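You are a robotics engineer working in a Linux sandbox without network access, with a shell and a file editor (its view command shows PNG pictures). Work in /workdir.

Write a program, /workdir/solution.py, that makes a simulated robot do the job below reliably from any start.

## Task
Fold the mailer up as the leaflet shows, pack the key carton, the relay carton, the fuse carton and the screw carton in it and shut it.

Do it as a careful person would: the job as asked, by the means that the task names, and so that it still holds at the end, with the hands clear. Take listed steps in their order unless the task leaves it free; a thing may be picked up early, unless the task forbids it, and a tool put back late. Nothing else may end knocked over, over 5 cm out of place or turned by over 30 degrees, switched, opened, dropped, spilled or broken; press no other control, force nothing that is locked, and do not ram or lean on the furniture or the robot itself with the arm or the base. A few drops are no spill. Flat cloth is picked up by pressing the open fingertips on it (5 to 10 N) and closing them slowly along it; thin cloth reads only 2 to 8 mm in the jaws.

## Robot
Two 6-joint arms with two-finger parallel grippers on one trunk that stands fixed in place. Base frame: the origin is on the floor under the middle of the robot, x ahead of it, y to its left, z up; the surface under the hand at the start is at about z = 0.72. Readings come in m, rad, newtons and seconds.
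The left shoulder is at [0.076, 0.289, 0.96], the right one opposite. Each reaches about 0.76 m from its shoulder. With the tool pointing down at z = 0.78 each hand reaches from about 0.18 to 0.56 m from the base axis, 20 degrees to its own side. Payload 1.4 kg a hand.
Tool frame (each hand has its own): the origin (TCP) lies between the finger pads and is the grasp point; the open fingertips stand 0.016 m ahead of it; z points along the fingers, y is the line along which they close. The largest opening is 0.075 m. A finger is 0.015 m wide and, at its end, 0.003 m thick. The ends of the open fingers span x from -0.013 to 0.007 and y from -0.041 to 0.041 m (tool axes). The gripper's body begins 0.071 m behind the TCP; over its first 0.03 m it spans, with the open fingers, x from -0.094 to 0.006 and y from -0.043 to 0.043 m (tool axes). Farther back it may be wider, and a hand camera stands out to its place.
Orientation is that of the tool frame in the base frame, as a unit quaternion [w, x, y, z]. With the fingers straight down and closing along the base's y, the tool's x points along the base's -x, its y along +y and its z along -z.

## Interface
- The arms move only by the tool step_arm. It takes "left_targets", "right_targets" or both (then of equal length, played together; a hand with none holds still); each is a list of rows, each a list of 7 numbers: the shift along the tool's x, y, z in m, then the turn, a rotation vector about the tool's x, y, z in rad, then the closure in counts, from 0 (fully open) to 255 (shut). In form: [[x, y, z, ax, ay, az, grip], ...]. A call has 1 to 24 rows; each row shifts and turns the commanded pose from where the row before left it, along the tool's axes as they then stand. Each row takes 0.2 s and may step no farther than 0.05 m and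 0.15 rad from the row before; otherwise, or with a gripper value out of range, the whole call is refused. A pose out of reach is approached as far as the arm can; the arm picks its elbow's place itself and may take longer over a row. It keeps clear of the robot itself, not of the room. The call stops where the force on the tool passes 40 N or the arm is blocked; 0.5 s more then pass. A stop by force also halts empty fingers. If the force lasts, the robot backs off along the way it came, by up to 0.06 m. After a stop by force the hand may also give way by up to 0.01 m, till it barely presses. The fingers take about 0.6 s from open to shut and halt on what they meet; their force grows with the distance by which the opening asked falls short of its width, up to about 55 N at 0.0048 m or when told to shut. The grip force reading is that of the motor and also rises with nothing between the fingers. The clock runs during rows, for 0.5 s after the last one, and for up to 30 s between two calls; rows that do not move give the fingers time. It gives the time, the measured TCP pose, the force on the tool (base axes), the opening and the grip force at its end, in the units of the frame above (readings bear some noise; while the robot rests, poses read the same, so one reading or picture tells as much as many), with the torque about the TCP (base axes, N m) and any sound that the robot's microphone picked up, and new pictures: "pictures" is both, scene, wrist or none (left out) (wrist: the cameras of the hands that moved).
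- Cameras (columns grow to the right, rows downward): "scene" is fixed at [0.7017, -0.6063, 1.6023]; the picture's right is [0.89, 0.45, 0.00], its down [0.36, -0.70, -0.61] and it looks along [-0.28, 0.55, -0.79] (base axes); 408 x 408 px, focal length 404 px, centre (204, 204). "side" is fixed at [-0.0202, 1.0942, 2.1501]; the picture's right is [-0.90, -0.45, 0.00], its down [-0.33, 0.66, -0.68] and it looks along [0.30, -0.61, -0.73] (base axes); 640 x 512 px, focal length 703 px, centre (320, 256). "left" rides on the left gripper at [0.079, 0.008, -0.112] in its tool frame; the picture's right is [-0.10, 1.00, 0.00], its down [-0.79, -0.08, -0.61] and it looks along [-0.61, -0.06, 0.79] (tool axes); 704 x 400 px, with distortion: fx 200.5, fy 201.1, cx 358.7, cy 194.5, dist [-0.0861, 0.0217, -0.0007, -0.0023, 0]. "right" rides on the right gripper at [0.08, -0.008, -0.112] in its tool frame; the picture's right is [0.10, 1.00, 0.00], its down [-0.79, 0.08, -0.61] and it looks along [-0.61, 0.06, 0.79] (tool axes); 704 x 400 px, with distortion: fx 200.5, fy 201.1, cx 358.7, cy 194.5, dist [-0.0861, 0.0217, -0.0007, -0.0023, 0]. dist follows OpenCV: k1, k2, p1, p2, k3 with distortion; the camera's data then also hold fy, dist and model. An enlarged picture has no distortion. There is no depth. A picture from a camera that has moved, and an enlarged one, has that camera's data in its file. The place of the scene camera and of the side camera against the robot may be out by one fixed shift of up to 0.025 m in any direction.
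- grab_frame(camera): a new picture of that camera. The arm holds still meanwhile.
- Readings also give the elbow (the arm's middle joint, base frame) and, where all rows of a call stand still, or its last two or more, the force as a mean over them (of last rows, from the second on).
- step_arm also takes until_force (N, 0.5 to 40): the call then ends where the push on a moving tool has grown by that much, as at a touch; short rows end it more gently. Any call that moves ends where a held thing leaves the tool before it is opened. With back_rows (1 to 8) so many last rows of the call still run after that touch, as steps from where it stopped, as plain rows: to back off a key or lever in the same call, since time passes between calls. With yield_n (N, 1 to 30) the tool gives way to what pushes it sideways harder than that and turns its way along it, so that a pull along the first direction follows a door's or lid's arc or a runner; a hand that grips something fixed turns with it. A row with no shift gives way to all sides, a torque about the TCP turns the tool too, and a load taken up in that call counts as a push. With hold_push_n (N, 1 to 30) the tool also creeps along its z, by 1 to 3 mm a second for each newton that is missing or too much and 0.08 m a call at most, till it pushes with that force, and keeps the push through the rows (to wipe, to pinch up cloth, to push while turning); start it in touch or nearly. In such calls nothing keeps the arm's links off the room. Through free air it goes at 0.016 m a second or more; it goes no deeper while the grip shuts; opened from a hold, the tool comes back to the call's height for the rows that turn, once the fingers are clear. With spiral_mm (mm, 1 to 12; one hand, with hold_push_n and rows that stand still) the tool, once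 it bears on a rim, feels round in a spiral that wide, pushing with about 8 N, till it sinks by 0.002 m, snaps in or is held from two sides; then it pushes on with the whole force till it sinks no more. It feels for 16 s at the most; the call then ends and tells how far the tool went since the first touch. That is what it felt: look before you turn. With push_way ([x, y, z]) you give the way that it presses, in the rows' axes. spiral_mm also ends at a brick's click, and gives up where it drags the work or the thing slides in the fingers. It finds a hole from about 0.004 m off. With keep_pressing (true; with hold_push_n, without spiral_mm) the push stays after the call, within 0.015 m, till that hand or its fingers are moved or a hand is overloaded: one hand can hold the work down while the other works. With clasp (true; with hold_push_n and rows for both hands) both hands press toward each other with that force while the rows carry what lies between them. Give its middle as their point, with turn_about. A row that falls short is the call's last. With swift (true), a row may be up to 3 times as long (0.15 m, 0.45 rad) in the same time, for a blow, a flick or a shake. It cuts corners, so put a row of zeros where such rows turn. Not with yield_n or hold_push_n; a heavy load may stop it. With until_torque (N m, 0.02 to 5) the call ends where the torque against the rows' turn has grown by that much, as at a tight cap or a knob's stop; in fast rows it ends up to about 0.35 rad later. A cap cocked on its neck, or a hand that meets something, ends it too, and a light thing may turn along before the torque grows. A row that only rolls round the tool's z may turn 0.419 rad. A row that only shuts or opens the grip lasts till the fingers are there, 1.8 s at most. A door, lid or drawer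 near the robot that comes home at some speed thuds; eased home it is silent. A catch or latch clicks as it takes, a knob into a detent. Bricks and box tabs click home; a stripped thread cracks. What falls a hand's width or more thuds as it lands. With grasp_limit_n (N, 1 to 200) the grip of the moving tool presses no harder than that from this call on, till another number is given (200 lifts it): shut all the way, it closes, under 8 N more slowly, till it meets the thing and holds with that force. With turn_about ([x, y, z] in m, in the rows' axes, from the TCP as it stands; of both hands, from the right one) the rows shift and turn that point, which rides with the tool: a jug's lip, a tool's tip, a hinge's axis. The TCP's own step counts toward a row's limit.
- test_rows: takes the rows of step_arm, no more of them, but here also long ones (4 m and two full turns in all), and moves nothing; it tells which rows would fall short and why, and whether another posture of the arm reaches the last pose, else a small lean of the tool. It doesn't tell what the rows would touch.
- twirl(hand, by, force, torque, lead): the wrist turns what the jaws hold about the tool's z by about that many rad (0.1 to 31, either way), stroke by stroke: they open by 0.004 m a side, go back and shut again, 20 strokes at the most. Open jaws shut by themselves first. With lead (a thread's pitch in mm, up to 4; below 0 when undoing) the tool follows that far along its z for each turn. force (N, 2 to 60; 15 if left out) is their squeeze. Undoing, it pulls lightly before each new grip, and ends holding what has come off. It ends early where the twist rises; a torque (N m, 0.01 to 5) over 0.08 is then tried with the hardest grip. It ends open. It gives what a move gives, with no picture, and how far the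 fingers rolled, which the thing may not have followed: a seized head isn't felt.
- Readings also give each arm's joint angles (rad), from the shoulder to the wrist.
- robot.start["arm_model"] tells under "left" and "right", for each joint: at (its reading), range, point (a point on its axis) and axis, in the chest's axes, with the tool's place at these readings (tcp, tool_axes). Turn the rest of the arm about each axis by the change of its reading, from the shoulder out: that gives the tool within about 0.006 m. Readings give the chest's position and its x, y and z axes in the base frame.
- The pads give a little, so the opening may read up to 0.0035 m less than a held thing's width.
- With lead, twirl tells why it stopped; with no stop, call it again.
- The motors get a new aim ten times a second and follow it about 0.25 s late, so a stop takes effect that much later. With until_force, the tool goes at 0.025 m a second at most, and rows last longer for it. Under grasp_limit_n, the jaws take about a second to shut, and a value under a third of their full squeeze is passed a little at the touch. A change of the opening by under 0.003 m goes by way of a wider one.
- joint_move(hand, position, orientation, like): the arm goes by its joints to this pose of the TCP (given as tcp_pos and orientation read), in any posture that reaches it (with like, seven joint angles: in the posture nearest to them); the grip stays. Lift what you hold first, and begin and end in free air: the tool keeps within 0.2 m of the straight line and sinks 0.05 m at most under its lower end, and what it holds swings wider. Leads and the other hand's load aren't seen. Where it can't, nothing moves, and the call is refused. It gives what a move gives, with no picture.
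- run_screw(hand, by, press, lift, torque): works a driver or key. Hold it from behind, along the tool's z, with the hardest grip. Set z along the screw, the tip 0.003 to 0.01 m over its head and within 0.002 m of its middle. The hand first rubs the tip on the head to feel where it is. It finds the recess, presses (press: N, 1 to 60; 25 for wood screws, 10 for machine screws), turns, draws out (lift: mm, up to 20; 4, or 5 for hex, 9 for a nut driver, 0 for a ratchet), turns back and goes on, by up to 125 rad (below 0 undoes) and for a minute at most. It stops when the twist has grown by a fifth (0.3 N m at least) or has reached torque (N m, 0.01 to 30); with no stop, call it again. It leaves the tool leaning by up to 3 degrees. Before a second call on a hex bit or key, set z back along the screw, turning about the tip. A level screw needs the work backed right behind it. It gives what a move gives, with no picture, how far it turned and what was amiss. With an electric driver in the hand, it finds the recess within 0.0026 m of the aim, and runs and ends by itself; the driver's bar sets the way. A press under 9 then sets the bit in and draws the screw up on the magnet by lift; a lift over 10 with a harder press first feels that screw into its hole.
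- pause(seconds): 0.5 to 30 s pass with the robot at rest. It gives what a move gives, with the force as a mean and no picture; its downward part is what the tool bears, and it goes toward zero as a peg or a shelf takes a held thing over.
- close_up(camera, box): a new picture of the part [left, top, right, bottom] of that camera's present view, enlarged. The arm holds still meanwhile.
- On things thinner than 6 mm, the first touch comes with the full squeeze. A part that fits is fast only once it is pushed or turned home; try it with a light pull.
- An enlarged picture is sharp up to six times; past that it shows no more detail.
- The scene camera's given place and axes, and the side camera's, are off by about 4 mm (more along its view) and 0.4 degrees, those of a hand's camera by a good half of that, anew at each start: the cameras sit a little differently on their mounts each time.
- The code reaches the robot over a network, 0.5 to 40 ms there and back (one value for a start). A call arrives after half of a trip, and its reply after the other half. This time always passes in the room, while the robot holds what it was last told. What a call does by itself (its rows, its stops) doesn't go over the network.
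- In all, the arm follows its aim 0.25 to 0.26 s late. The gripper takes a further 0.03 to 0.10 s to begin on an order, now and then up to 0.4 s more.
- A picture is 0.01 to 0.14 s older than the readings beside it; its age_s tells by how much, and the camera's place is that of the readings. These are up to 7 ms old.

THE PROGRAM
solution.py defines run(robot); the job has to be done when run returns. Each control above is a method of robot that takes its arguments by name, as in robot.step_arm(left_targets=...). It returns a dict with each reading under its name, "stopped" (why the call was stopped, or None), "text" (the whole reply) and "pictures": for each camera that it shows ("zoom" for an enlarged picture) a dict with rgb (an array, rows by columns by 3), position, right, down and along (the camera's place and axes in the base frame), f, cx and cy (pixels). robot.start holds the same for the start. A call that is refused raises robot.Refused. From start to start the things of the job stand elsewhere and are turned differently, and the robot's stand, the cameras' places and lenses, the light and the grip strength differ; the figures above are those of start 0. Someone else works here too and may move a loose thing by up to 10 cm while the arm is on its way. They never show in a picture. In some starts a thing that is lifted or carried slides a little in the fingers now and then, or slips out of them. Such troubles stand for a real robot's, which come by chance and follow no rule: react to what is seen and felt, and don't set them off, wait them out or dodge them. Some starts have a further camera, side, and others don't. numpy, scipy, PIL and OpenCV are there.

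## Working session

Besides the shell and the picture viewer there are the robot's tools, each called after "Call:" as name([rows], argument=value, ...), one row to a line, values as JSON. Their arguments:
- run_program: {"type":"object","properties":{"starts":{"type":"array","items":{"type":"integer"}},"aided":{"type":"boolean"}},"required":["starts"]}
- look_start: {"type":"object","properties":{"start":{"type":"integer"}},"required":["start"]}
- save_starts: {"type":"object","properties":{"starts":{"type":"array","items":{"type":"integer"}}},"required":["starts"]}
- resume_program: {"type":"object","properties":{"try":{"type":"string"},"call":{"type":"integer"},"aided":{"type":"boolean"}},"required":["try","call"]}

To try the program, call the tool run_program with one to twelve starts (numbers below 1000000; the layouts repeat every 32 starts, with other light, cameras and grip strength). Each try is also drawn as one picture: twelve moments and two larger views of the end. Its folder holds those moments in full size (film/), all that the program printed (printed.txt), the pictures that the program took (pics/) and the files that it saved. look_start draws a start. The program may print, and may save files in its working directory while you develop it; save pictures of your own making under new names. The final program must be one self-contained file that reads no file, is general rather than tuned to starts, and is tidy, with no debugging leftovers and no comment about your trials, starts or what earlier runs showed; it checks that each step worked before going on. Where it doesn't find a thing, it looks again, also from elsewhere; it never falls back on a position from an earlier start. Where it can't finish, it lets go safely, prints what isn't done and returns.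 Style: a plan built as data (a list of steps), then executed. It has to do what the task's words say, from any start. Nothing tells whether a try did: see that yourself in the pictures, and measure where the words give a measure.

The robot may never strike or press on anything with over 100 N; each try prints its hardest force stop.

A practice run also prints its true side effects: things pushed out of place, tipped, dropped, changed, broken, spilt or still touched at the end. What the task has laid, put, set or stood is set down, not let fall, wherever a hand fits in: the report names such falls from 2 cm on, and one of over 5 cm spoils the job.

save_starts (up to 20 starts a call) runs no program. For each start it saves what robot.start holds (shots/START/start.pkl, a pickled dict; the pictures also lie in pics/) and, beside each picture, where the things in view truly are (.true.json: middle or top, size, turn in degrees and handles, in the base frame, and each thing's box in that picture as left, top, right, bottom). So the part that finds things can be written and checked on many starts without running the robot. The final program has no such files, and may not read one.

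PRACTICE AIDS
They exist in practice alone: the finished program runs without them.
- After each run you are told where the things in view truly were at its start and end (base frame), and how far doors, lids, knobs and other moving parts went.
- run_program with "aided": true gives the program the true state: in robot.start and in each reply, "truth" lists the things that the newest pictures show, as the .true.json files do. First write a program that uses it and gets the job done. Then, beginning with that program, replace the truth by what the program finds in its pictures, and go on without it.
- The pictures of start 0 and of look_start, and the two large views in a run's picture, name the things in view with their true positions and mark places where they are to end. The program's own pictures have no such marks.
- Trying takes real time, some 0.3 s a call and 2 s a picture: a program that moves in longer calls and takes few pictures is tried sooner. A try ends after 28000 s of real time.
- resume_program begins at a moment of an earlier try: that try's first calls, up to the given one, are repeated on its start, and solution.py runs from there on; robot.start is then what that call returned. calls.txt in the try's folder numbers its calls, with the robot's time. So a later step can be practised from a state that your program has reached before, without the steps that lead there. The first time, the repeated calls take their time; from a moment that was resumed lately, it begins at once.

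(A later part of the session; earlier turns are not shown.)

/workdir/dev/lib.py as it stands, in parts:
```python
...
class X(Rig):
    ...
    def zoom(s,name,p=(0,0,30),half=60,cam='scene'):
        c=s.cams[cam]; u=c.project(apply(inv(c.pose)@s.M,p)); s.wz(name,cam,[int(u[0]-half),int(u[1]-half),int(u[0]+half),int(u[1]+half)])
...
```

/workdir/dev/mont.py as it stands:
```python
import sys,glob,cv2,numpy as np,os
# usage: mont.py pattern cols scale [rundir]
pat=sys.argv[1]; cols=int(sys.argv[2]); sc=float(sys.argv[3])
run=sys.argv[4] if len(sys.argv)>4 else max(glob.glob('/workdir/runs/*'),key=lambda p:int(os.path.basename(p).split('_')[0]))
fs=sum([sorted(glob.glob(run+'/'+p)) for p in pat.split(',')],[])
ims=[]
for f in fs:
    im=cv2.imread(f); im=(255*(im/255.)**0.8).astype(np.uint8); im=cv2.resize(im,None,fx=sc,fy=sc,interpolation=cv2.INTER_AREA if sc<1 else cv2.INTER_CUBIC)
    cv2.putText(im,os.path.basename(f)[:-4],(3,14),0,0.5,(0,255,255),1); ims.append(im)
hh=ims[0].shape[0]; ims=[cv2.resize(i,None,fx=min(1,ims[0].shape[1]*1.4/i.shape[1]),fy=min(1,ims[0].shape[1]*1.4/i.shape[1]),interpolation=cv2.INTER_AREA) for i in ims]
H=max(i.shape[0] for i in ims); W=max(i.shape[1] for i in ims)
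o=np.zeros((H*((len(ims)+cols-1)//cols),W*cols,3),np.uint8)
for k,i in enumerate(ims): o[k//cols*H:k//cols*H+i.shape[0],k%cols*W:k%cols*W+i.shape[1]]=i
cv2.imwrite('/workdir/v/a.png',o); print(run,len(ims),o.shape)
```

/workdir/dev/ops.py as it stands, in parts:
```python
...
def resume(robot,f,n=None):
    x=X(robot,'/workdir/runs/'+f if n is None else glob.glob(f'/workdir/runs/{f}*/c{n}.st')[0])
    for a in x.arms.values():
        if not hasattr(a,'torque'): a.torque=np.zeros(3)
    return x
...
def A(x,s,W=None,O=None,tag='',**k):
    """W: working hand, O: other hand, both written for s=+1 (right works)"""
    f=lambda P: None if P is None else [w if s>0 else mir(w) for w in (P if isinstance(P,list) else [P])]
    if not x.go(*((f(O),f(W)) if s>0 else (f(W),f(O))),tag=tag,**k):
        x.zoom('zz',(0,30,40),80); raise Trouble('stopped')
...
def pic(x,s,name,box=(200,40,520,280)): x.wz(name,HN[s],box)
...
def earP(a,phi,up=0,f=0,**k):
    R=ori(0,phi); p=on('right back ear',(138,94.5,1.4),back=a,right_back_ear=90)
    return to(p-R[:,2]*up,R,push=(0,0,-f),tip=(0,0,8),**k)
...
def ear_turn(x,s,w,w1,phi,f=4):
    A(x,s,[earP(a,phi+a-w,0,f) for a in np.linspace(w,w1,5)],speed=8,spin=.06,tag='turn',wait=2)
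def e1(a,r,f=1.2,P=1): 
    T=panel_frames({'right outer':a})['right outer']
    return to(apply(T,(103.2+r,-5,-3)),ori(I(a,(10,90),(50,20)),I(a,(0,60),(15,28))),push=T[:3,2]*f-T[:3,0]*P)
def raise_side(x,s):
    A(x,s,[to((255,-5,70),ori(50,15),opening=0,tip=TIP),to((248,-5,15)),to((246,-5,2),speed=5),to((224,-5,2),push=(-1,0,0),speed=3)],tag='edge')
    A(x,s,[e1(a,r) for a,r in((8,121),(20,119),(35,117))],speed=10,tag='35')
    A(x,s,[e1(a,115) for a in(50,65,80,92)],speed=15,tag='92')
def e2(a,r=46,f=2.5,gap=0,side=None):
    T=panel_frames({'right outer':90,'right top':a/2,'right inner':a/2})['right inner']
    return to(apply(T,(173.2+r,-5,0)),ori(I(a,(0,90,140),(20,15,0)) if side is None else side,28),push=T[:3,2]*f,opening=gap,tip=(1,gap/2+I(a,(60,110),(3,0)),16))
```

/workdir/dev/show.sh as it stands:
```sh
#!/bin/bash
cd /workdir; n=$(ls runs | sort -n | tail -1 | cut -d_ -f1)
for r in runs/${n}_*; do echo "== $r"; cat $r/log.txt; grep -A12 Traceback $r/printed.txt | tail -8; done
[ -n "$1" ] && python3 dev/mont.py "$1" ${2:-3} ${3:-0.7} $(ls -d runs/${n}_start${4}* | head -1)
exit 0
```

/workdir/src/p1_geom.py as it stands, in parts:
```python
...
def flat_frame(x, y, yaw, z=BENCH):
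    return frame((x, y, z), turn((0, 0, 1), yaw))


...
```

View /workdir/v/a.png

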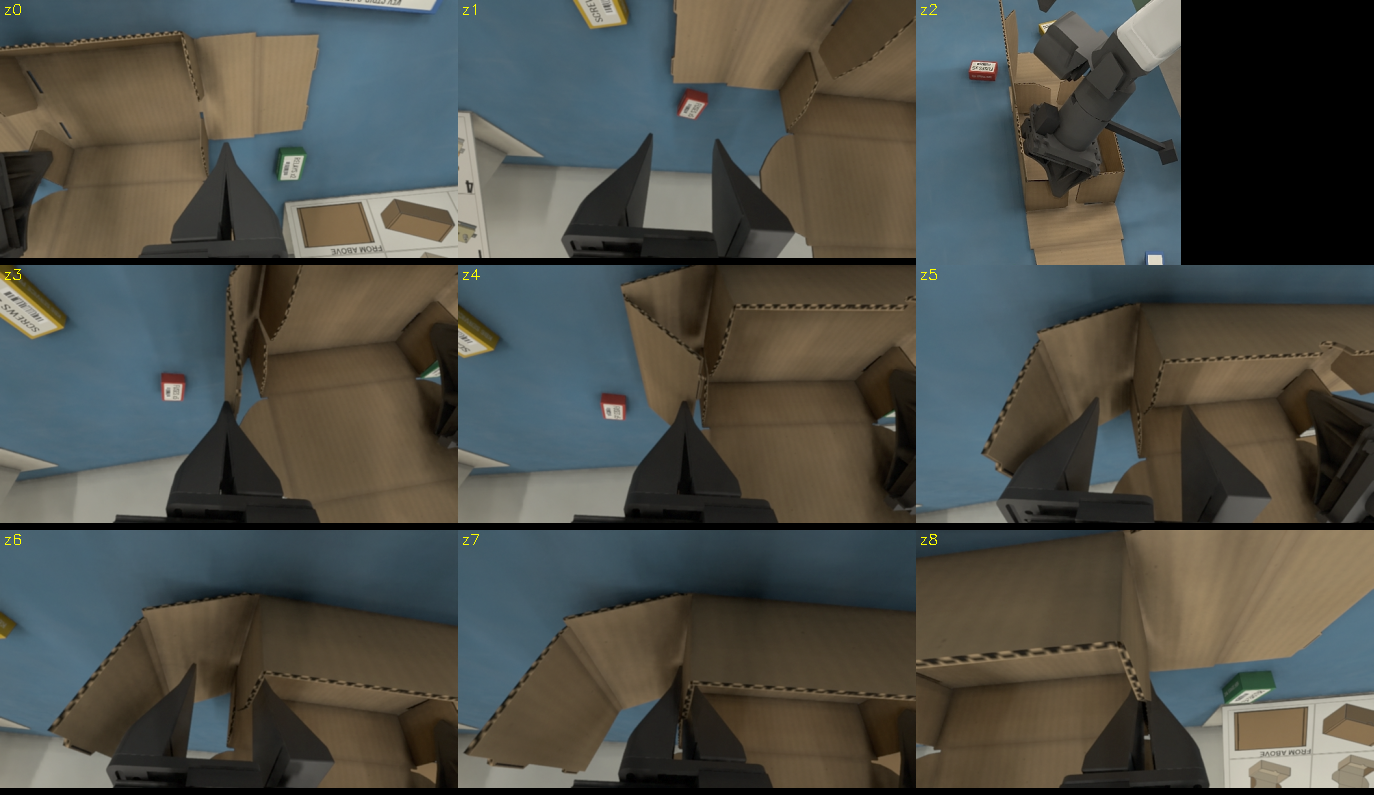

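```bash
cd /workdir; sed -i 's/(103.2+r,-5,-3)/(103.2+r,-12,-3)/; s/(173.2+r,-5,0)/(173.2+r,-12,0)/; s/to((255,-5,70),ori(50,15),opening=0,tip=TIP),to((248,-5,15)),to((246,-5,2),speed=5),to((224,-5,2)/to((255,-12,70),ori(50,15),opening=0,tip=TIP),to((248,-12,15)),to((246,-12,2),speed=5),to((224,-12,2)/' dev/ops.py; cat > solution.py <<'EOF'
import sys; sys.path.insert(0,'/workdir/dev')
from ops import *
def run(robot):
    x=resume(robot,'037',156); x.M=x.M@flat_frame(0,3,-1,0)
    A(x,-1,earP(60,2,0,8),tag='press')
    s=1; raise_side(x,s); pic(x,s,'z3')
    A(x,s,[e2(a) for a in(30,45,60)],speed=10,tag='60'); pic(x,s,'z4')
    ear_turn(x,-1,60,90,2,8); A(x,-1,earP(90,32,0,12),tag='press',wait=2); pic(x,1,'z4b'); x.zoom('z4c',(0,30,40),70)
    A(x,s,[e2(a,gap=g) for a,g in((63,15),(66,30),(70,45),(75,62),(80,62),(95,62))],speed=5,tag='95'); pic(x,s,'z5')
    A(x,s,[e2(a,gap=g) for a,g in((110,58),(125,52),(140,43))],speed=5,tag='140'); pic(x,s,'z6')
    A(x,s,[e2(a,gap=g) for a,g in((155,31),(170,19),(180,0))],speed=5,tag='180',wait=3); pic(x,s,'z7'); pic(x,-1,'z8')
EOF
```

```text
(no output)
```

Call:
resume_program(try="037_start28", call=156, aided=true)

```text
start 28: the program ran to its end; ended at 328 s after 18 calls; force stops 0; side effects: kit box left back ear is still touched; kit box right side is still touched; kit box right inner is still touched; kit box lid is still touched; kit box left dust is still touched; picture: runs/038_start28/film.png
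truly, at the start (base frame, m): mailer middle [0.373, -0.12, 0.721], turned -91.0 degrees; key carton middle [0.305, 0.154, 0.728], turned -101.0 degrees; mailer inside top [0.377, -0.12, 0.723], turned -91.0 degrees; relay carton middle [0.5, 0.094, 0.73], turned -6.0 degrees; fuse carton middle [0.466, -0.332, 0.728], turned -17.0 degrees; screw carton middle [0.334, -0.416, 0.728], turned -169.0 degrees; mailer left front ear middle [0.283, 0.009, 0.721], turned to -0.0 degrees (shut 90.0, open 0.0); mailer left outer wall middle [0.375, 0.015, 0.721], turned to 0.0 degrees (shut 90.0, open 0.0); mailer left wall top middle [0.376, 0.05, 0.721], turned to 0.0 degrees (shut 90.0, open 0.0); mailer right front ear middle [0.28, -0.246, 0.721], turned to -0.0 degrees (shut 90.0, open 0.0); mailer front wall middle [0.28, -0.119, 0.721], turned to 0.0 degrees (shut 90.0, open 0.0); mailer right outer wall middle [0.371, -0.255, 0.721], turned to 0.0 degrees (shut 90.0, open 0.0); mailer left inner wall middle [0.376, 0.084, 0.721], turned to 0.0 degrees (shut 90.0, open 0.0); mailer right wall top middle [0.371, -0.29, 0.721], turned to 0.0 degrees (shut 90.0, open 0.0); mailer right inner wall middle [0.37, -0.324, 0.721], turned to 0.0 degrees (shut 90.0, open 0.0); mailer right back ear middle [0.463, -0.249, 0.721], turned to 0.0 degrees (shut 90.0, open 0.0)
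truly, at the end (base frame, m): mailer middle [0.376, -0.121, 0.721], turned -94.0 degrees; key carton middle [0.305, 0.154, 0.728], turned -101.0 degrees; mailer inside top [0.38, -0.121, 0.723], turned -94.0 degrees; relay carton middle [0.5, 0.094, 0.73], turned -6.0 degrees; fuse carton middle [0.466, -0.332, 0.728], turned -17.0 degrees; screw carton middle [0.334, -0.416, 0.728], turned -169.0 degrees; mailer right front ear middle [0.331, -0.218, 0.756], turned to 90.0 degrees (shut 90.0, open 0.0); mailer right inner wall middle [0.37, -0.217, 0.757], turned to 123.9 degrees (shut 90.0, open 0.0); mailer right outer wall middle [0.37, -0.223, 0.753], turned to 90.5 degrees (shut 90.0, open 0.0); mailer left back ear middle [0.416, -0.023, 0.751], turned to 89.9 degrees (shut 90.0, open 0.0); mailer right wall top middle [0.37, -0.22, 0.786], turned to 55.3 degrees (shut 90.0, open 0.0); mailer left front ear middle [0.344, -0.016, 0.756], turned to 85.6 degrees (shut 90.0, open 0.0); mailer right back ear middle [0.404, -0.222, 0.751], turned to 89.9 degrees (shut 90.0, open 0.0); mailer left outer wall middle [0.385, 0.014, 0.722], turned to 0.5 degrees (shut 90.0, open 0.0); mailer left wall top middle [0.387, 0.049, 0.722], turned to -0.0 degrees (shut 90.0, open 0.0); mailer left lid wing middle [0.449, -0.009, 0.845], turned to 0.0 degrees (shut 90.0, open 0.0)
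truly, parts that move: mailer left front ear turns from 90 (shut) to 0 (open) degrees: -0 at the start, -0 to 85.6 on the way, 85.6 at the end; mailer left outer wall turns from 90 (shut) to 0 (open) degrees: 0 at the start, 0 to 0.5 on the way, 0.5 at the end; mailer left wall top turns from 90 (shut) to 0 (open) degrees: 0 at the start, 0 to 0 on the way, -0 at the end; mailer right front ear turns from 90 (shut) to 0 (open) degrees: -0 at the start, -0 to 106.3 on the way, 90 at the end; mailer front wall turns from 90 (shut) to 0 (open) degrees: 0 at the start, 0 to 80.2 on the way, 80.2 at the end; mailer right outer wall turns from 90 (shut) to 0 (open) degrees: 0 at the start, 0 to 92.9 on the way, 90.5 at the end; mailer left inner wall turns from 90 (shut) to 0 (open) degrees: 0 at the start, 0 to 0 on the way, 0 at the end; mailer right wall top turns from 90 (shut) to 0 (open) degrees: 0 at the start, 0 to 55.3 on the way, 55.3 at the end
```

```bash
cd /workdir; dev/show.sh 'z*.png' 3 0.65
```

```text
== runs/038_start28
#157 press L[-102,39,53] e[-2,-6,4] F[-2,-3,8] gap2.3 
#158 edge R[226,-14,3] e[2,-2,1] F[3,0,-2] 
#159 35 R[197,-16,66] e[-4,-4,1] F[2,1,-1] 
#160 92 R[104,-16,116] e[0,-4,-1] F[1,0,-2] 
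    z3 B=60 lbe=90 lfe=86 rfe=88 riw=19 row=78 rwt=8 M[-5,-1,2],-0,0
#162 60 R[60,-17,94] e[-1,-5,-1] F[2,-1,3] 
    z4 lbe=90 lfe=86 rbe=98 rfe=106 riw=30 row=93 rwt=25 M[-5,-1,1],-0,0
#164 turn L[-99,18,38] e[1,-5,4] F[0,-1,12] gap2.3 
#165 press L[-99,18,38] e[1,-6,4] F[0,-1,13] gap2.3 
    z4b lbe=90 lfe=86 rbe=94 rfe=91 riw=30 rlw=8 row=90 rwt=29 M[-5,-1,1],-0,0
    z4c lbe=90 lfe=86 rbe=94 rfe=91 riw=30 rlw=8 row=90 rwt=29 M[-5,-1,1],-0,0
#168 95 R[48,-16,67] e[-4,-4,0] F[-1,1,3] 
    z5 lbe=90 lfe=86 rbe=90 rfe=91 riw=59 row=90 rwt=38 M[-5,-1,1],-0,0
#170 140 R[72,-16,31] e[6,-4,-2] F[1,-1,3] 
    z6 lbe=90 lfe=86 rbe=90 rfe=89 riw=113 row=89 rwt=38 M[-5,-1,1],-0,0
#172 180 R[98,-14,25] e[3,-2,6] F[-1,-4,11] gap8.0 
    z7 lbe=90 lfe=86 rbe=90 rfe=90 riw=124 row=90 rwt=55 M[-4,-1,1],-0,0
    z8 lbe=90 lfe=86 rbe=90 rfe=90 riw=124 row=90 rwt=55 M[-4,-1,1],-0,0
runs/038_start28 8 (795, 1374, 3)
```

View /workdir/v/a.png

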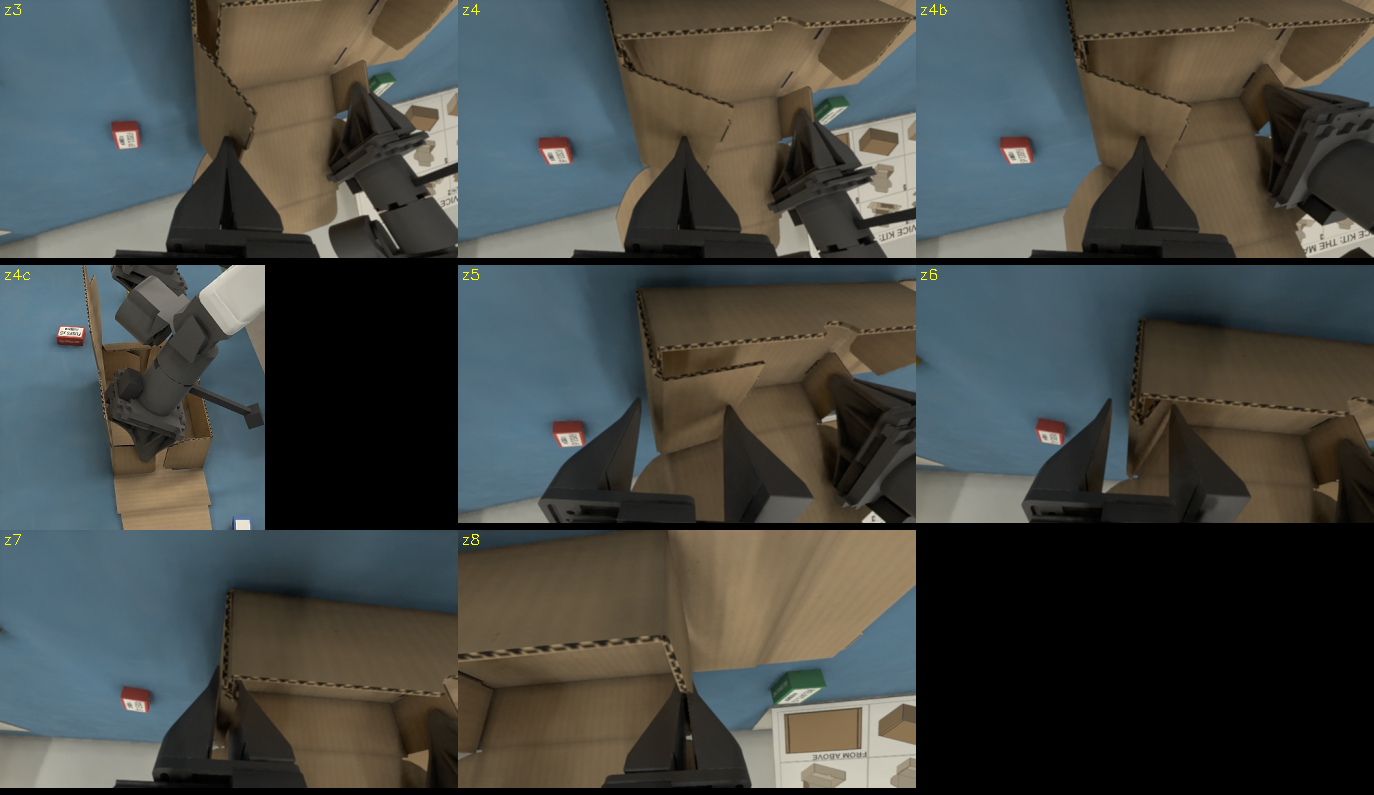

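```bash
cd /workdir; cat dev/lib.py; cat dev/ops.py; cat solution.py; cat dev/show.sh
```

```text
import sys,glob,pickle,time,json
for _f in sorted(glob.glob('/workdir/src/p*.py')): exec(compile(open(_f).read(),_f,'exec'),globals())
np.set_printoptions(precision=2, suppress=True, linewidth=200)
def load(s): return pickle.load(open(f'/workdir/shots/{s}/start.pkl','rb'))
def truth(s):
    th={}
    for f in glob.glob(f'/workdir/shots/{s}/pics/*.true.json'):
        for t in json.load(open(f))['things']: th[t['name']]=t
    return th
def grid(ims,cols,name='/workdir/v/a.png',sc=1):
    H=max(i.shape[0] for i in ims); W=max(i.shape[1] for i in ims); o=np.zeros((H*((len(ims)+cols-1)//cols),W*cols,3),np.uint8)
    for k,i in enumerate(ims): o[k//cols*H:k//cols*H+i.shape[0],k%cols*W:k%cols*W+i.shape[1]]=i
    if sc!=1: o=cv2.resize(o,None,fx=sc,fy=sc,interpolation=cv2.INTER_AREA)
    cv2.imwrite(name,o[:,:,::-1])
def short(n):
    S={'mailer front wall':'F','mailer back wall':'B','mailer lid':'lid','mailer tuck flap':'tuck'}
    return S.get(n) or ''.join(w[0] for w in n.split()[1:])
def ints(v): return '['+','.join(str(int(round(x))) for x in v)+']'
class X(Rig):
    def __init__(s,robot,state=None):
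        s.full=open('full.txt','w'); s.out=open('log.txt','w'); s.robot=robot
        if state:
            s.__dict__.update(pickle.load(open(state,'rb'))); return
        s.calls=0; s.th={}; s.new={}; Rig.__init__(s,robot); s.note(robot.start)
        s.cams={k:View(v) for k,v in robot.start['pictures'].items() if k not in HANDS}
        s.start=[n for n in range(32) if np.abs(np.array(truth(n)['mailer']['centre'])-s.th['mailer']['centre']).max()<.0015][0] if s.th else None
    def p(s,*a): print(*a,file=s.out,flush=True)
    def note(s,r):
        s.full.write(r['text']+'\n\n'); s.full.flush(); s.r=r
        if r.get('truth'): s.new={t['name']:t for t in r['truth']}; s.th.update(s.new)
    def call(s,c,**k):
        s.calls+=1; r=Rig.call(s,c,**k); s.note(r); return r
    def save(s,name=None):
        for c in s.cams.values(): c.rgb=c.image=None
        pickle.dump({k:v for k,v in s.__dict__.items() if k not in('full','out','robot','r')},open(f'c{s.calls}.st','wb'))
    def calib(s):
        st=s.robot.start; V=[View(p,s.arms.get(n)) for n,p in st['pictures'].items()]; M,_=find_blank(V); sights=[]
        def add(V,M):
            for v in V:
                if v.arm:
                    T,info,n=fit_flat(v,find_blank([v],M)[0])
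                    if n>100: sights.append((v,T,info))
                    else: s.p('few',n)
        add(V,M); M,e=calibrate(s.arms,sights,M); c=flat_frame(np.clip(M[0,3],350,400),np.clip(M[1,3],-120,0),0)
        for a in s.arms.values(): a.restart(st)
        for dx,dy,z,tilt,tow,fin in((-20,150,130,0,0,90),(50,160,100,25,20,120),(-30,140,70,10,45,45),(10,150,70,30,90,10)):
            ok=s.move(c,{h:to((dx,-a.side*dy,z),leaning(tilt,tow*a.side,fin*a.side)) for h,a in s.arms.items()},wait=2)
            if not ok: s.p('calib move failed',s.r['text'][:300])
            add(s.look(*HANDS),M)
        M,e=calibrate(s.arms,sights,M); s.M=M; m=s.th['mailer']
        s.p('cal',round(e,2),ints(M[:2,3]-np.array(m['centre'][:2])*1e3),round(yaw_of(M)-m['yaw'],1),*[f"off{ints(a.offset*1e3)} g{ints(a.gain*1e3)}" for a in s.arms.values()])
        for a in s.arms.values(): a.aim=a.pose()
        pickle.dump(sights,open('sights.pkl','wb'))
    def tip(s,h,T=None):
        a=s.arms[h]; return apply(inv(s.M)@(a.pose() if T is None else T),a.tip)
    def go(s,L=None,R=None,tag='',**k):
        P={h:p for h,p in zip(HANDS,(L,R)) if p is not None}; ok=s.move(s.M,P,**k); r=s.r; o=f"#{s.calls} {tag} "
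        for h in P:
            a=s.arms[h]; o+=f"{h[0].upper()}{ints(s.tip(h))} e{ints(s.tip(h)-s.tip(h,a.aim))} F{ints(s.M[:3,:3].T@a.force)} "
            if a.room(a.goal)<.03: o+=f'!!room{a.goal} '
            if abs(a.gap-a.opening)>1.5: o+=f"gap{a.gap:.1f} "
        if r['stopped']: o+='STOP '+r['stopped'][11:90]
        extra=[l for l in r['text'].split('\n') if not l.startswith(('left_','right_','t:','chest','stopped','stops so')) and 'joints allow' not in l]
        if extra: o+=' | '+' '.join(extra)[:300]
        s.p(o); s.save(); return ok
    def angles(s):
        o=' '.join(f"{short(n)}={t['now']:.0f}" for n,t in sorted(s.new.items()) if 'now' in t and abs(t['now'])>0.6)
        if 'mailer' in s.new:
            m=s.new['mailer']; o+=f" M{ints(apply(inv(s.M),np.array(m['centre'])*1e3))},{m['yaw']-yaw_of(s.M):.0f},{m['tilt']}"
        return o
    def wz(s,name,h,box=(200,40,520,280)):
        r=s.call('close_up',camera=h,box=list(box)); cv2.imwrite(name+'.png',r['pictures']['zoom']['rgb'][:,:,::-1]); s.p('   ',name,s.angles()); s.save()
    def pic(s,name,h):
        v=s.look(h)[0]; cv2.imwrite(name+'.png',v.rgb[:,:,::-1]); s.p('   ',name,s.angles()); pickle.dump((v,s.M,s.new,{k:(a.pose(),a.gap) for k,a in s.arms.items()}),open(name+'.view','wb')); return v
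    def zoom(s,name,p=(0,0,30),half=60,cam='scene'):
        c=s.cams[cam]; u=c.project(apply(inv(c.pose)@s.M,p)); s.wz(name,cam,[int(u[0]-half),int(u[1]-half),int(u[0]+half),int(u[1]+half)])
    def setM(s):
        m=s.th['mailer']; s.M=flat_frame(*np.array(m['centre'][:2])*1e3,m['yaw'])
from lib import *
def G(x,h,path,**k): return x.go(**{'L' if h=='left' else 'R':path},**k)
def pinch_lift(x,h,p,out,R0,tx=1,end=-25,tag='',pic=None):
    """p: near finger; out: heading from near finger to the free edge"""
    R=lambda t: turn((-sin(out),cos(out),0),t)@R0
    sy=np.sign(R0[:2,1]@[cos(out),sin(out)]); t=(tx,-39*sy,16)
    G(x,h,to((*p,40),R(3),opening=75,tip=t),tag=tag+'pre')
    G(x,h,[to((*p,8),speed=10),to((*p,2),push=(0,0,-2),speed=3),to((*p,2),push=(0,0,-2))],tag='low')
    G(x,h,to((*p,2),push=(0,0,-20)),speed=4,tag='press',wait=2)
    G(x,h,to((*p,2),push=(0,0,-20),opening=0),tag='pinch',wait=1,grasp_limit_n=11)
    t=(tx,-36.5*sy,16)
    G(x,h,to((*p,2),R(-3),push=(0,0,-20),tip=t),spin=.008,tag='roll')
    G(x,h,to((*p,2),R(end),push=(0,0,-20),tip=t),spin=.04,tag='roll')
    if pic: x.wz(pic+'a',h)
    G(x,h,to((*p,3),push=(0,0,-10),opening=75),tag='open',wait=3,grasp_limit_n=200)
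    G(x,h,to((*p,50)),tag='up')
    if pic: x.wz(pic+'b',h)
def hold(x,h,p,R,f=20,tip=TIP):
    G(x,h,[to((*p,90),R,opening=0,tip=tip),to((*p,15),speed=20),to((*p,2),push=(0,0,-2),speed=4),to((*p,2),push=(0,0,-2)),to((*p,2),push=(0,0,-f))],tag='hold',wait=2)
def on(panel,p,**ang): return apply(panel_frames({k.replace('_',' '):v for k,v in ang.items()})[panel],p)
def resume(robot,f,n=None):
    x=X(robot,'/workdir/runs/'+f if n is None else glob.glob(f'/workdir/runs/{f}*/c{n}.st')[0])
    for a in x.arms.values():
        if not hasattr(a,'torque'): a.torque=np.zeros(3)
    return x
N=leaning(0,0,90)
def ori(side,front=0,hd=0): return turn((0,0,1),hd)@turn((0,1,0),side)@turn((1,0,0),front)@N
def retruth(x,off=(-4,0),dyaw=1):
    m=x.th['mailer']; x.M=flat_frame(*np.array(m['centre'][:2])*1e3,m['yaw']-dyaw)@flat_frame(-off[0],-off[1],0,0)

FLIP=np.diag([-1.,1,1]); FY=np.diag([1.,-1,1])
def mir(w):
    w=dict(w)
    if w['p'] is not None: w['p']=FLIP@np.array(w['p'],float)
    if w['R'] is not None: w['R']=FLIP@w['R']@FY
    if w['tip'] is not None: w['tip']=FY@np.array(w['tip'],float)
    w['push']=FLIP@w['push']; return w
def A(x,s,W=None,O=None,tag='',**k):
    """W: working hand, O: other hand, both written for s=+1 (right works)"""
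    f=lambda P: None if P is None else [w if s>0 else mir(w) for w in (P if isinstance(P,list) else [P])]
    if not x.go(*((f(O),f(W)) if s>0 else (f(W),f(O))),tag=tag,**k):
        x.zoom('zz',(0,30,40),80); raise Trouble('stopped')
HN={1:'right',-1:'left'}
def holdpath(p,R,f=20,z=90,tip=TIP): return [to((*p,z),R,opening=0,tip=tip),to((*p,15),speed=20),to((*p,2),push=(0,0,-2),speed=4),to((*p,2),push=(0,0,-2)),to((*p,2),push=(0,0,-f))]
def unhold(x,s,z=90):
    p=x.tip(HN[-s],x.arms[HN[-s]].aim)*(s,1,1); return [to(p),to((p[0],p[1],z),speed=25)]
def ang(x,n): 
    n={'front':'front wall','back':'back wall','tuck':'tuck flap'}.get(n,n)
    return x.th['mailer '+n]['now']
def pinch(x,s,p,out,R0,tx=1,end=-25,near=36.5):
    R=lambda t: turn((-sin(out),cos(out),0),t)@R0
    sy=np.sign(R0[:2,1]@[cos(out),sin(out)]); D=(0,0,-20)
    A(x,s,[to((*p,40),R(3),opening=75,tip=(tx,-39*sy,16)),to((*p,8),speed=10),to((*p,2),push=(0,0,-2),speed=3),to((*p,2),push=(0,0,-2)),to((*p,2),push=D)],tag='press',wait=2)
    A(x,s,to((*p,2),push=D,opening=0),tag='pinch',wait=1,grasp_limit_n=11)
    t=(tx,-near*sy,16)
    A(x,s,to((*p,2),R(-3),push=D,tip=t),spin=.008,tag='roll')
    A(x,s,to((*p,2),R(end),push=D,tip=t),spin=.04,tag='roll')
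    A(x,s,to((*p,3),push=(0,0,-10),opening=75),tag='open',wait=3,grasp_limit_n=200)
    A(x,s,to((*p,50)),tag='up')
def Rw(rho,lean=55,hd=-20): return turn((1,0,0),rho)@turn((0,0,1),hd)@turn((0,1,0),lean)@N
I=np.interp
def pic(x,s,name,box=(200,40,520,280)): x.wz(name,HN[s],box)
def back_ear(x,s,w0,tag='b'):
    def ear(e,f=1.5,r=38,h=33):
        T=panel_frames({'back':w0+15*cos(e)*(e>=0)*(f>0)*(1 if e<90 else 1.4),'right back ear':e})['right back ear']
        p=apply(T,(100+r,61.5+h,-4)); p[2]=max(p[2],12)
        return to(p,ori(I(e,(30,90,155),(50,40,0)),I(e,(30,90,155),(0,25,35))),push=T[:3,2]*f,tip=TIP,opening=0)
    p=ear(-20,0)['p']
    A(x,s,[to((180,p[1]-10,70),ori(50,5),tip=TIP,opening=0),to((175,p[1],p[2]),speed=15),to(p,speed=5)],tag='pre'); pic(x,s,tag+'0')
    A(x,s,[ear(e) for e in(0,25,50,70,90,110,130,150,165)],speed=8,tag='165'); pic(x,s,tag+'1')
    A(x,s,[ear(e,0) for e in(130,105,80,60)]+[to((140,20,100))],speed=15,tag='back'); pic(x,s,tag+'2')
def front_ear(x,s,w0,tag='f'):
    def ear(e,f=1.5,off=5):
        T=panel_frames({'front':w0+12*cos(e)*(f>0),'right front ear':e})['right front ear']
        return to(apply(T,(136,-61.5-36,-off)),leaning(0,0,np.clip(e,35,100)),push=T[:3,2]*f,tip=TIP,opening=0)
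    p=ear(0,0,35)['p']
    A(x,s,[to((p[0],p[1],100),leaning(0,0,35),tip=TIP,opening=0),to(p,speed=15)],tag='pre'); pic(x,s,tag+'0')
    A(x,s,[ear(e) for e in(0,25,50,70,90,110,130,150,165)],speed=8,tag='165'); pic(x,s,tag+'1')
    A(x,s,[ear(e,0) for e in(130,105,80,60)]+[to((135,-20,100))],speed=15,tag='back'); pic(x,s,tag+'2')
def nudge_front(x,s,w):
    P=lambda a,f=0: to(on('front',(80,-61.5-46,-5),front=a),leaning(0,0,35),push=(0,f,0),tip=TIP,opening=0)
    p=P(w-20)['p']
    A(x,s,[to((p[0],p[1],95),leaning(0,0,35)),to(p,speed=15),P(w),P(80,1),P(92,3)],speed=6,tag='nudge',wait=2)
    A(x,s,[P(75),P(60),to((110,-95,100),speed=20)],speed=10,tag='off')
def ear_grip(x,s,w,rel=35,tag='g'):
    def P(a,up=0,f=0,**k):
        R=ori(0,rel-(90-a)); p=on('right back ear',(140,96.5,1.4),back=a,right_back_ear=90)
        return to(p-R[:,2]*up,R,push=(0,0,-f),tip=(0,0,0),**k)
    A(x,s,[P(w,70,opening=50),P(w,0,speed=12)],tag='over',wait=2); pic(x,s,tag+'0')
    A(x,s,P(w,0,opening=0),tag='grip',grasp_limit_n=200,wait=3)
    A(x,s,[P(a,0,I(a,(w,70),(1,4))) for a in np.linspace(w,90,7)]+[P(91,0,15)],speed=8,spin=.08,tag='pull',wait=2); pic(x,s,tag+'1')
def ear_grip(x,s,w,tag='g'):
    def P(a,up=0,f=0,**k):
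        R=ori(0,I(a,(w,90),(10,33))); p=on('right back ear',(136,94.5,1.4),back=a,right_back_ear=90)
        return to(p-R[:,2]*up,R,push=np.array((0,-f,0))*(a<88)+(0,0,-15*(a>90)-f*(a>60)),tip=(0,0,8),**k)
    A(x,s,P(w,70,opening=50),holdpath((-65,-33),leaning(12,15,0),z=110),tag='over',wait=2)
    A(x,s,P(w,0,speed=12),tag='over',wait=2); pic(x,s,tag+'0')
    A(x,s,P(w,0,opening=0),tag='grip',grasp_limit_n=14,wait=2)
    A(x,s,[P(a,0,I(a,(w,70),(1,3))) for a in np.linspace(w,90,7)]+[P(91)],speed=8,spin=.08,tag='pull',wait=2); pic(x,s,tag+'1')
    A(x,s,P(91),unhold(x,s,110)+[to((-200,-30,110),N)],grasp_limit_n=200,tag='firm')
def earP(a,phi,up=0,f=0,**k):
    R=ori(0,phi); p=on('right back ear',(138,94.5,1.4),back=a,right_back_ear=90)
    return to(p-R[:,2]*up,R,push=(0,0,-f),tip=(0,0,8),**k)
def ear_take(x,s,w,phi):
    A(x,s,[earP(w,phi+12,65,opening=45),earP(w,phi,0,speed=12)],tag='over',wait=2)
    A(x,s,earP(w,phi,opening=0),tag='grip',wait=2)
def ear_turn(x,s,w,w1,phi,f=4):
    A(x,s,[earP(a,phi+a-w,0,f) for a in np.linspace(w,w1,5)],speed=8,spin=.06,tag='turn',wait=2)
def e1(a,r,f=1.2,P=1): 
    T=panel_frames({'right outer':a})['right outer']
    return to(apply(T,(103.2+r,-12,-3)),ori(I(a,(10,90),(50,20)),I(a,(0,60),(15,28))),push=T[:3,2]*f-T[:3,0]*P)
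def raise_side(x,s):
    A(x,s,[to((255,-12,70),ori(50,15),opening=0,tip=TIP),to((248,-12,15)),to((246,-12,2),speed=5),to((224,-12,2),push=(-1,0,0),speed=3)],tag='edge')
    A(x,s,[e1(a,r) for a,r in((8,121),(20,119),(35,117))],speed=10,tag='35')
    A(x,s,[e1(a,115) for a in(50,65,80,92)],speed=15,tag='92')
def e2(a,r=46,f=2.5,gap=0,side=None):
    T=panel_frames({'right outer':90,'right top':a/2,'right inner':a/2})['right inner']
    return to(apply(T,(173.2+r,-12,0)),ori(I(a,(0,90,140),(20,15,0)) if side is None else side,28),push=T[:3,2]*f,opening=gap,tip=(1,gap/2+I(a,(60,110),(3,0)),16))
import sys; sys.path.insert(0,'/workdir/dev')
from ops import *
def run(robot):
    x=resume(robot,'037',156); x.M=x.M@flat_frame(0,3,-1,0)
    A(x,-1,earP(60,2,0,8),tag='press')
    s=1; raise_side(x,s); pic(x,s,'z3')
    A(x,s,[e2(a) for a in(30,45,60)],speed=10,tag='60'); pic(x,s,'z4')
    ear_turn(x,-1,60,90,2,8); A(x,-1,earP(90,32,0,12),tag='press',wait=2); pic(x,1,'z4b'); x.zoom('z4c',(0,30,40),70)
    A(x,s,[e2(a,gap=g) for a,g in((63,15),(66,30),(70,45),(75,62),(80,62),(95,62))],speed=5,tag='95'); pic(x,s,'z5')
    A(x,s,[e2(a,gap=g) for a,g in((110,58),(125,52),(140,43))],speed=5,tag='140'); pic(x,s,'z6')
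    A(x,s,[e2(a,gap=g) for a,g in((155,31),(170,19),(180,0))],speed=5,tag='180',wait=3); pic(x,s,'z7'); pic(x,-1,'z8')
#!/bin/bash
cd /workdir; n=$(ls runs | sort -n | tail -1 | cut -d_ -f1)
for r in runs/${n}_*; do echo "== $r"; cat $r/log.txt; grep -A12 Traceback $r/printed.txt | tail -8; done
[ -n "$1" ] && python3 dev/mont.py "$1" ${2:-3} ${3:-0.7} $(ls -d runs/${n}_start${4}* | head -1)
exit 0
```

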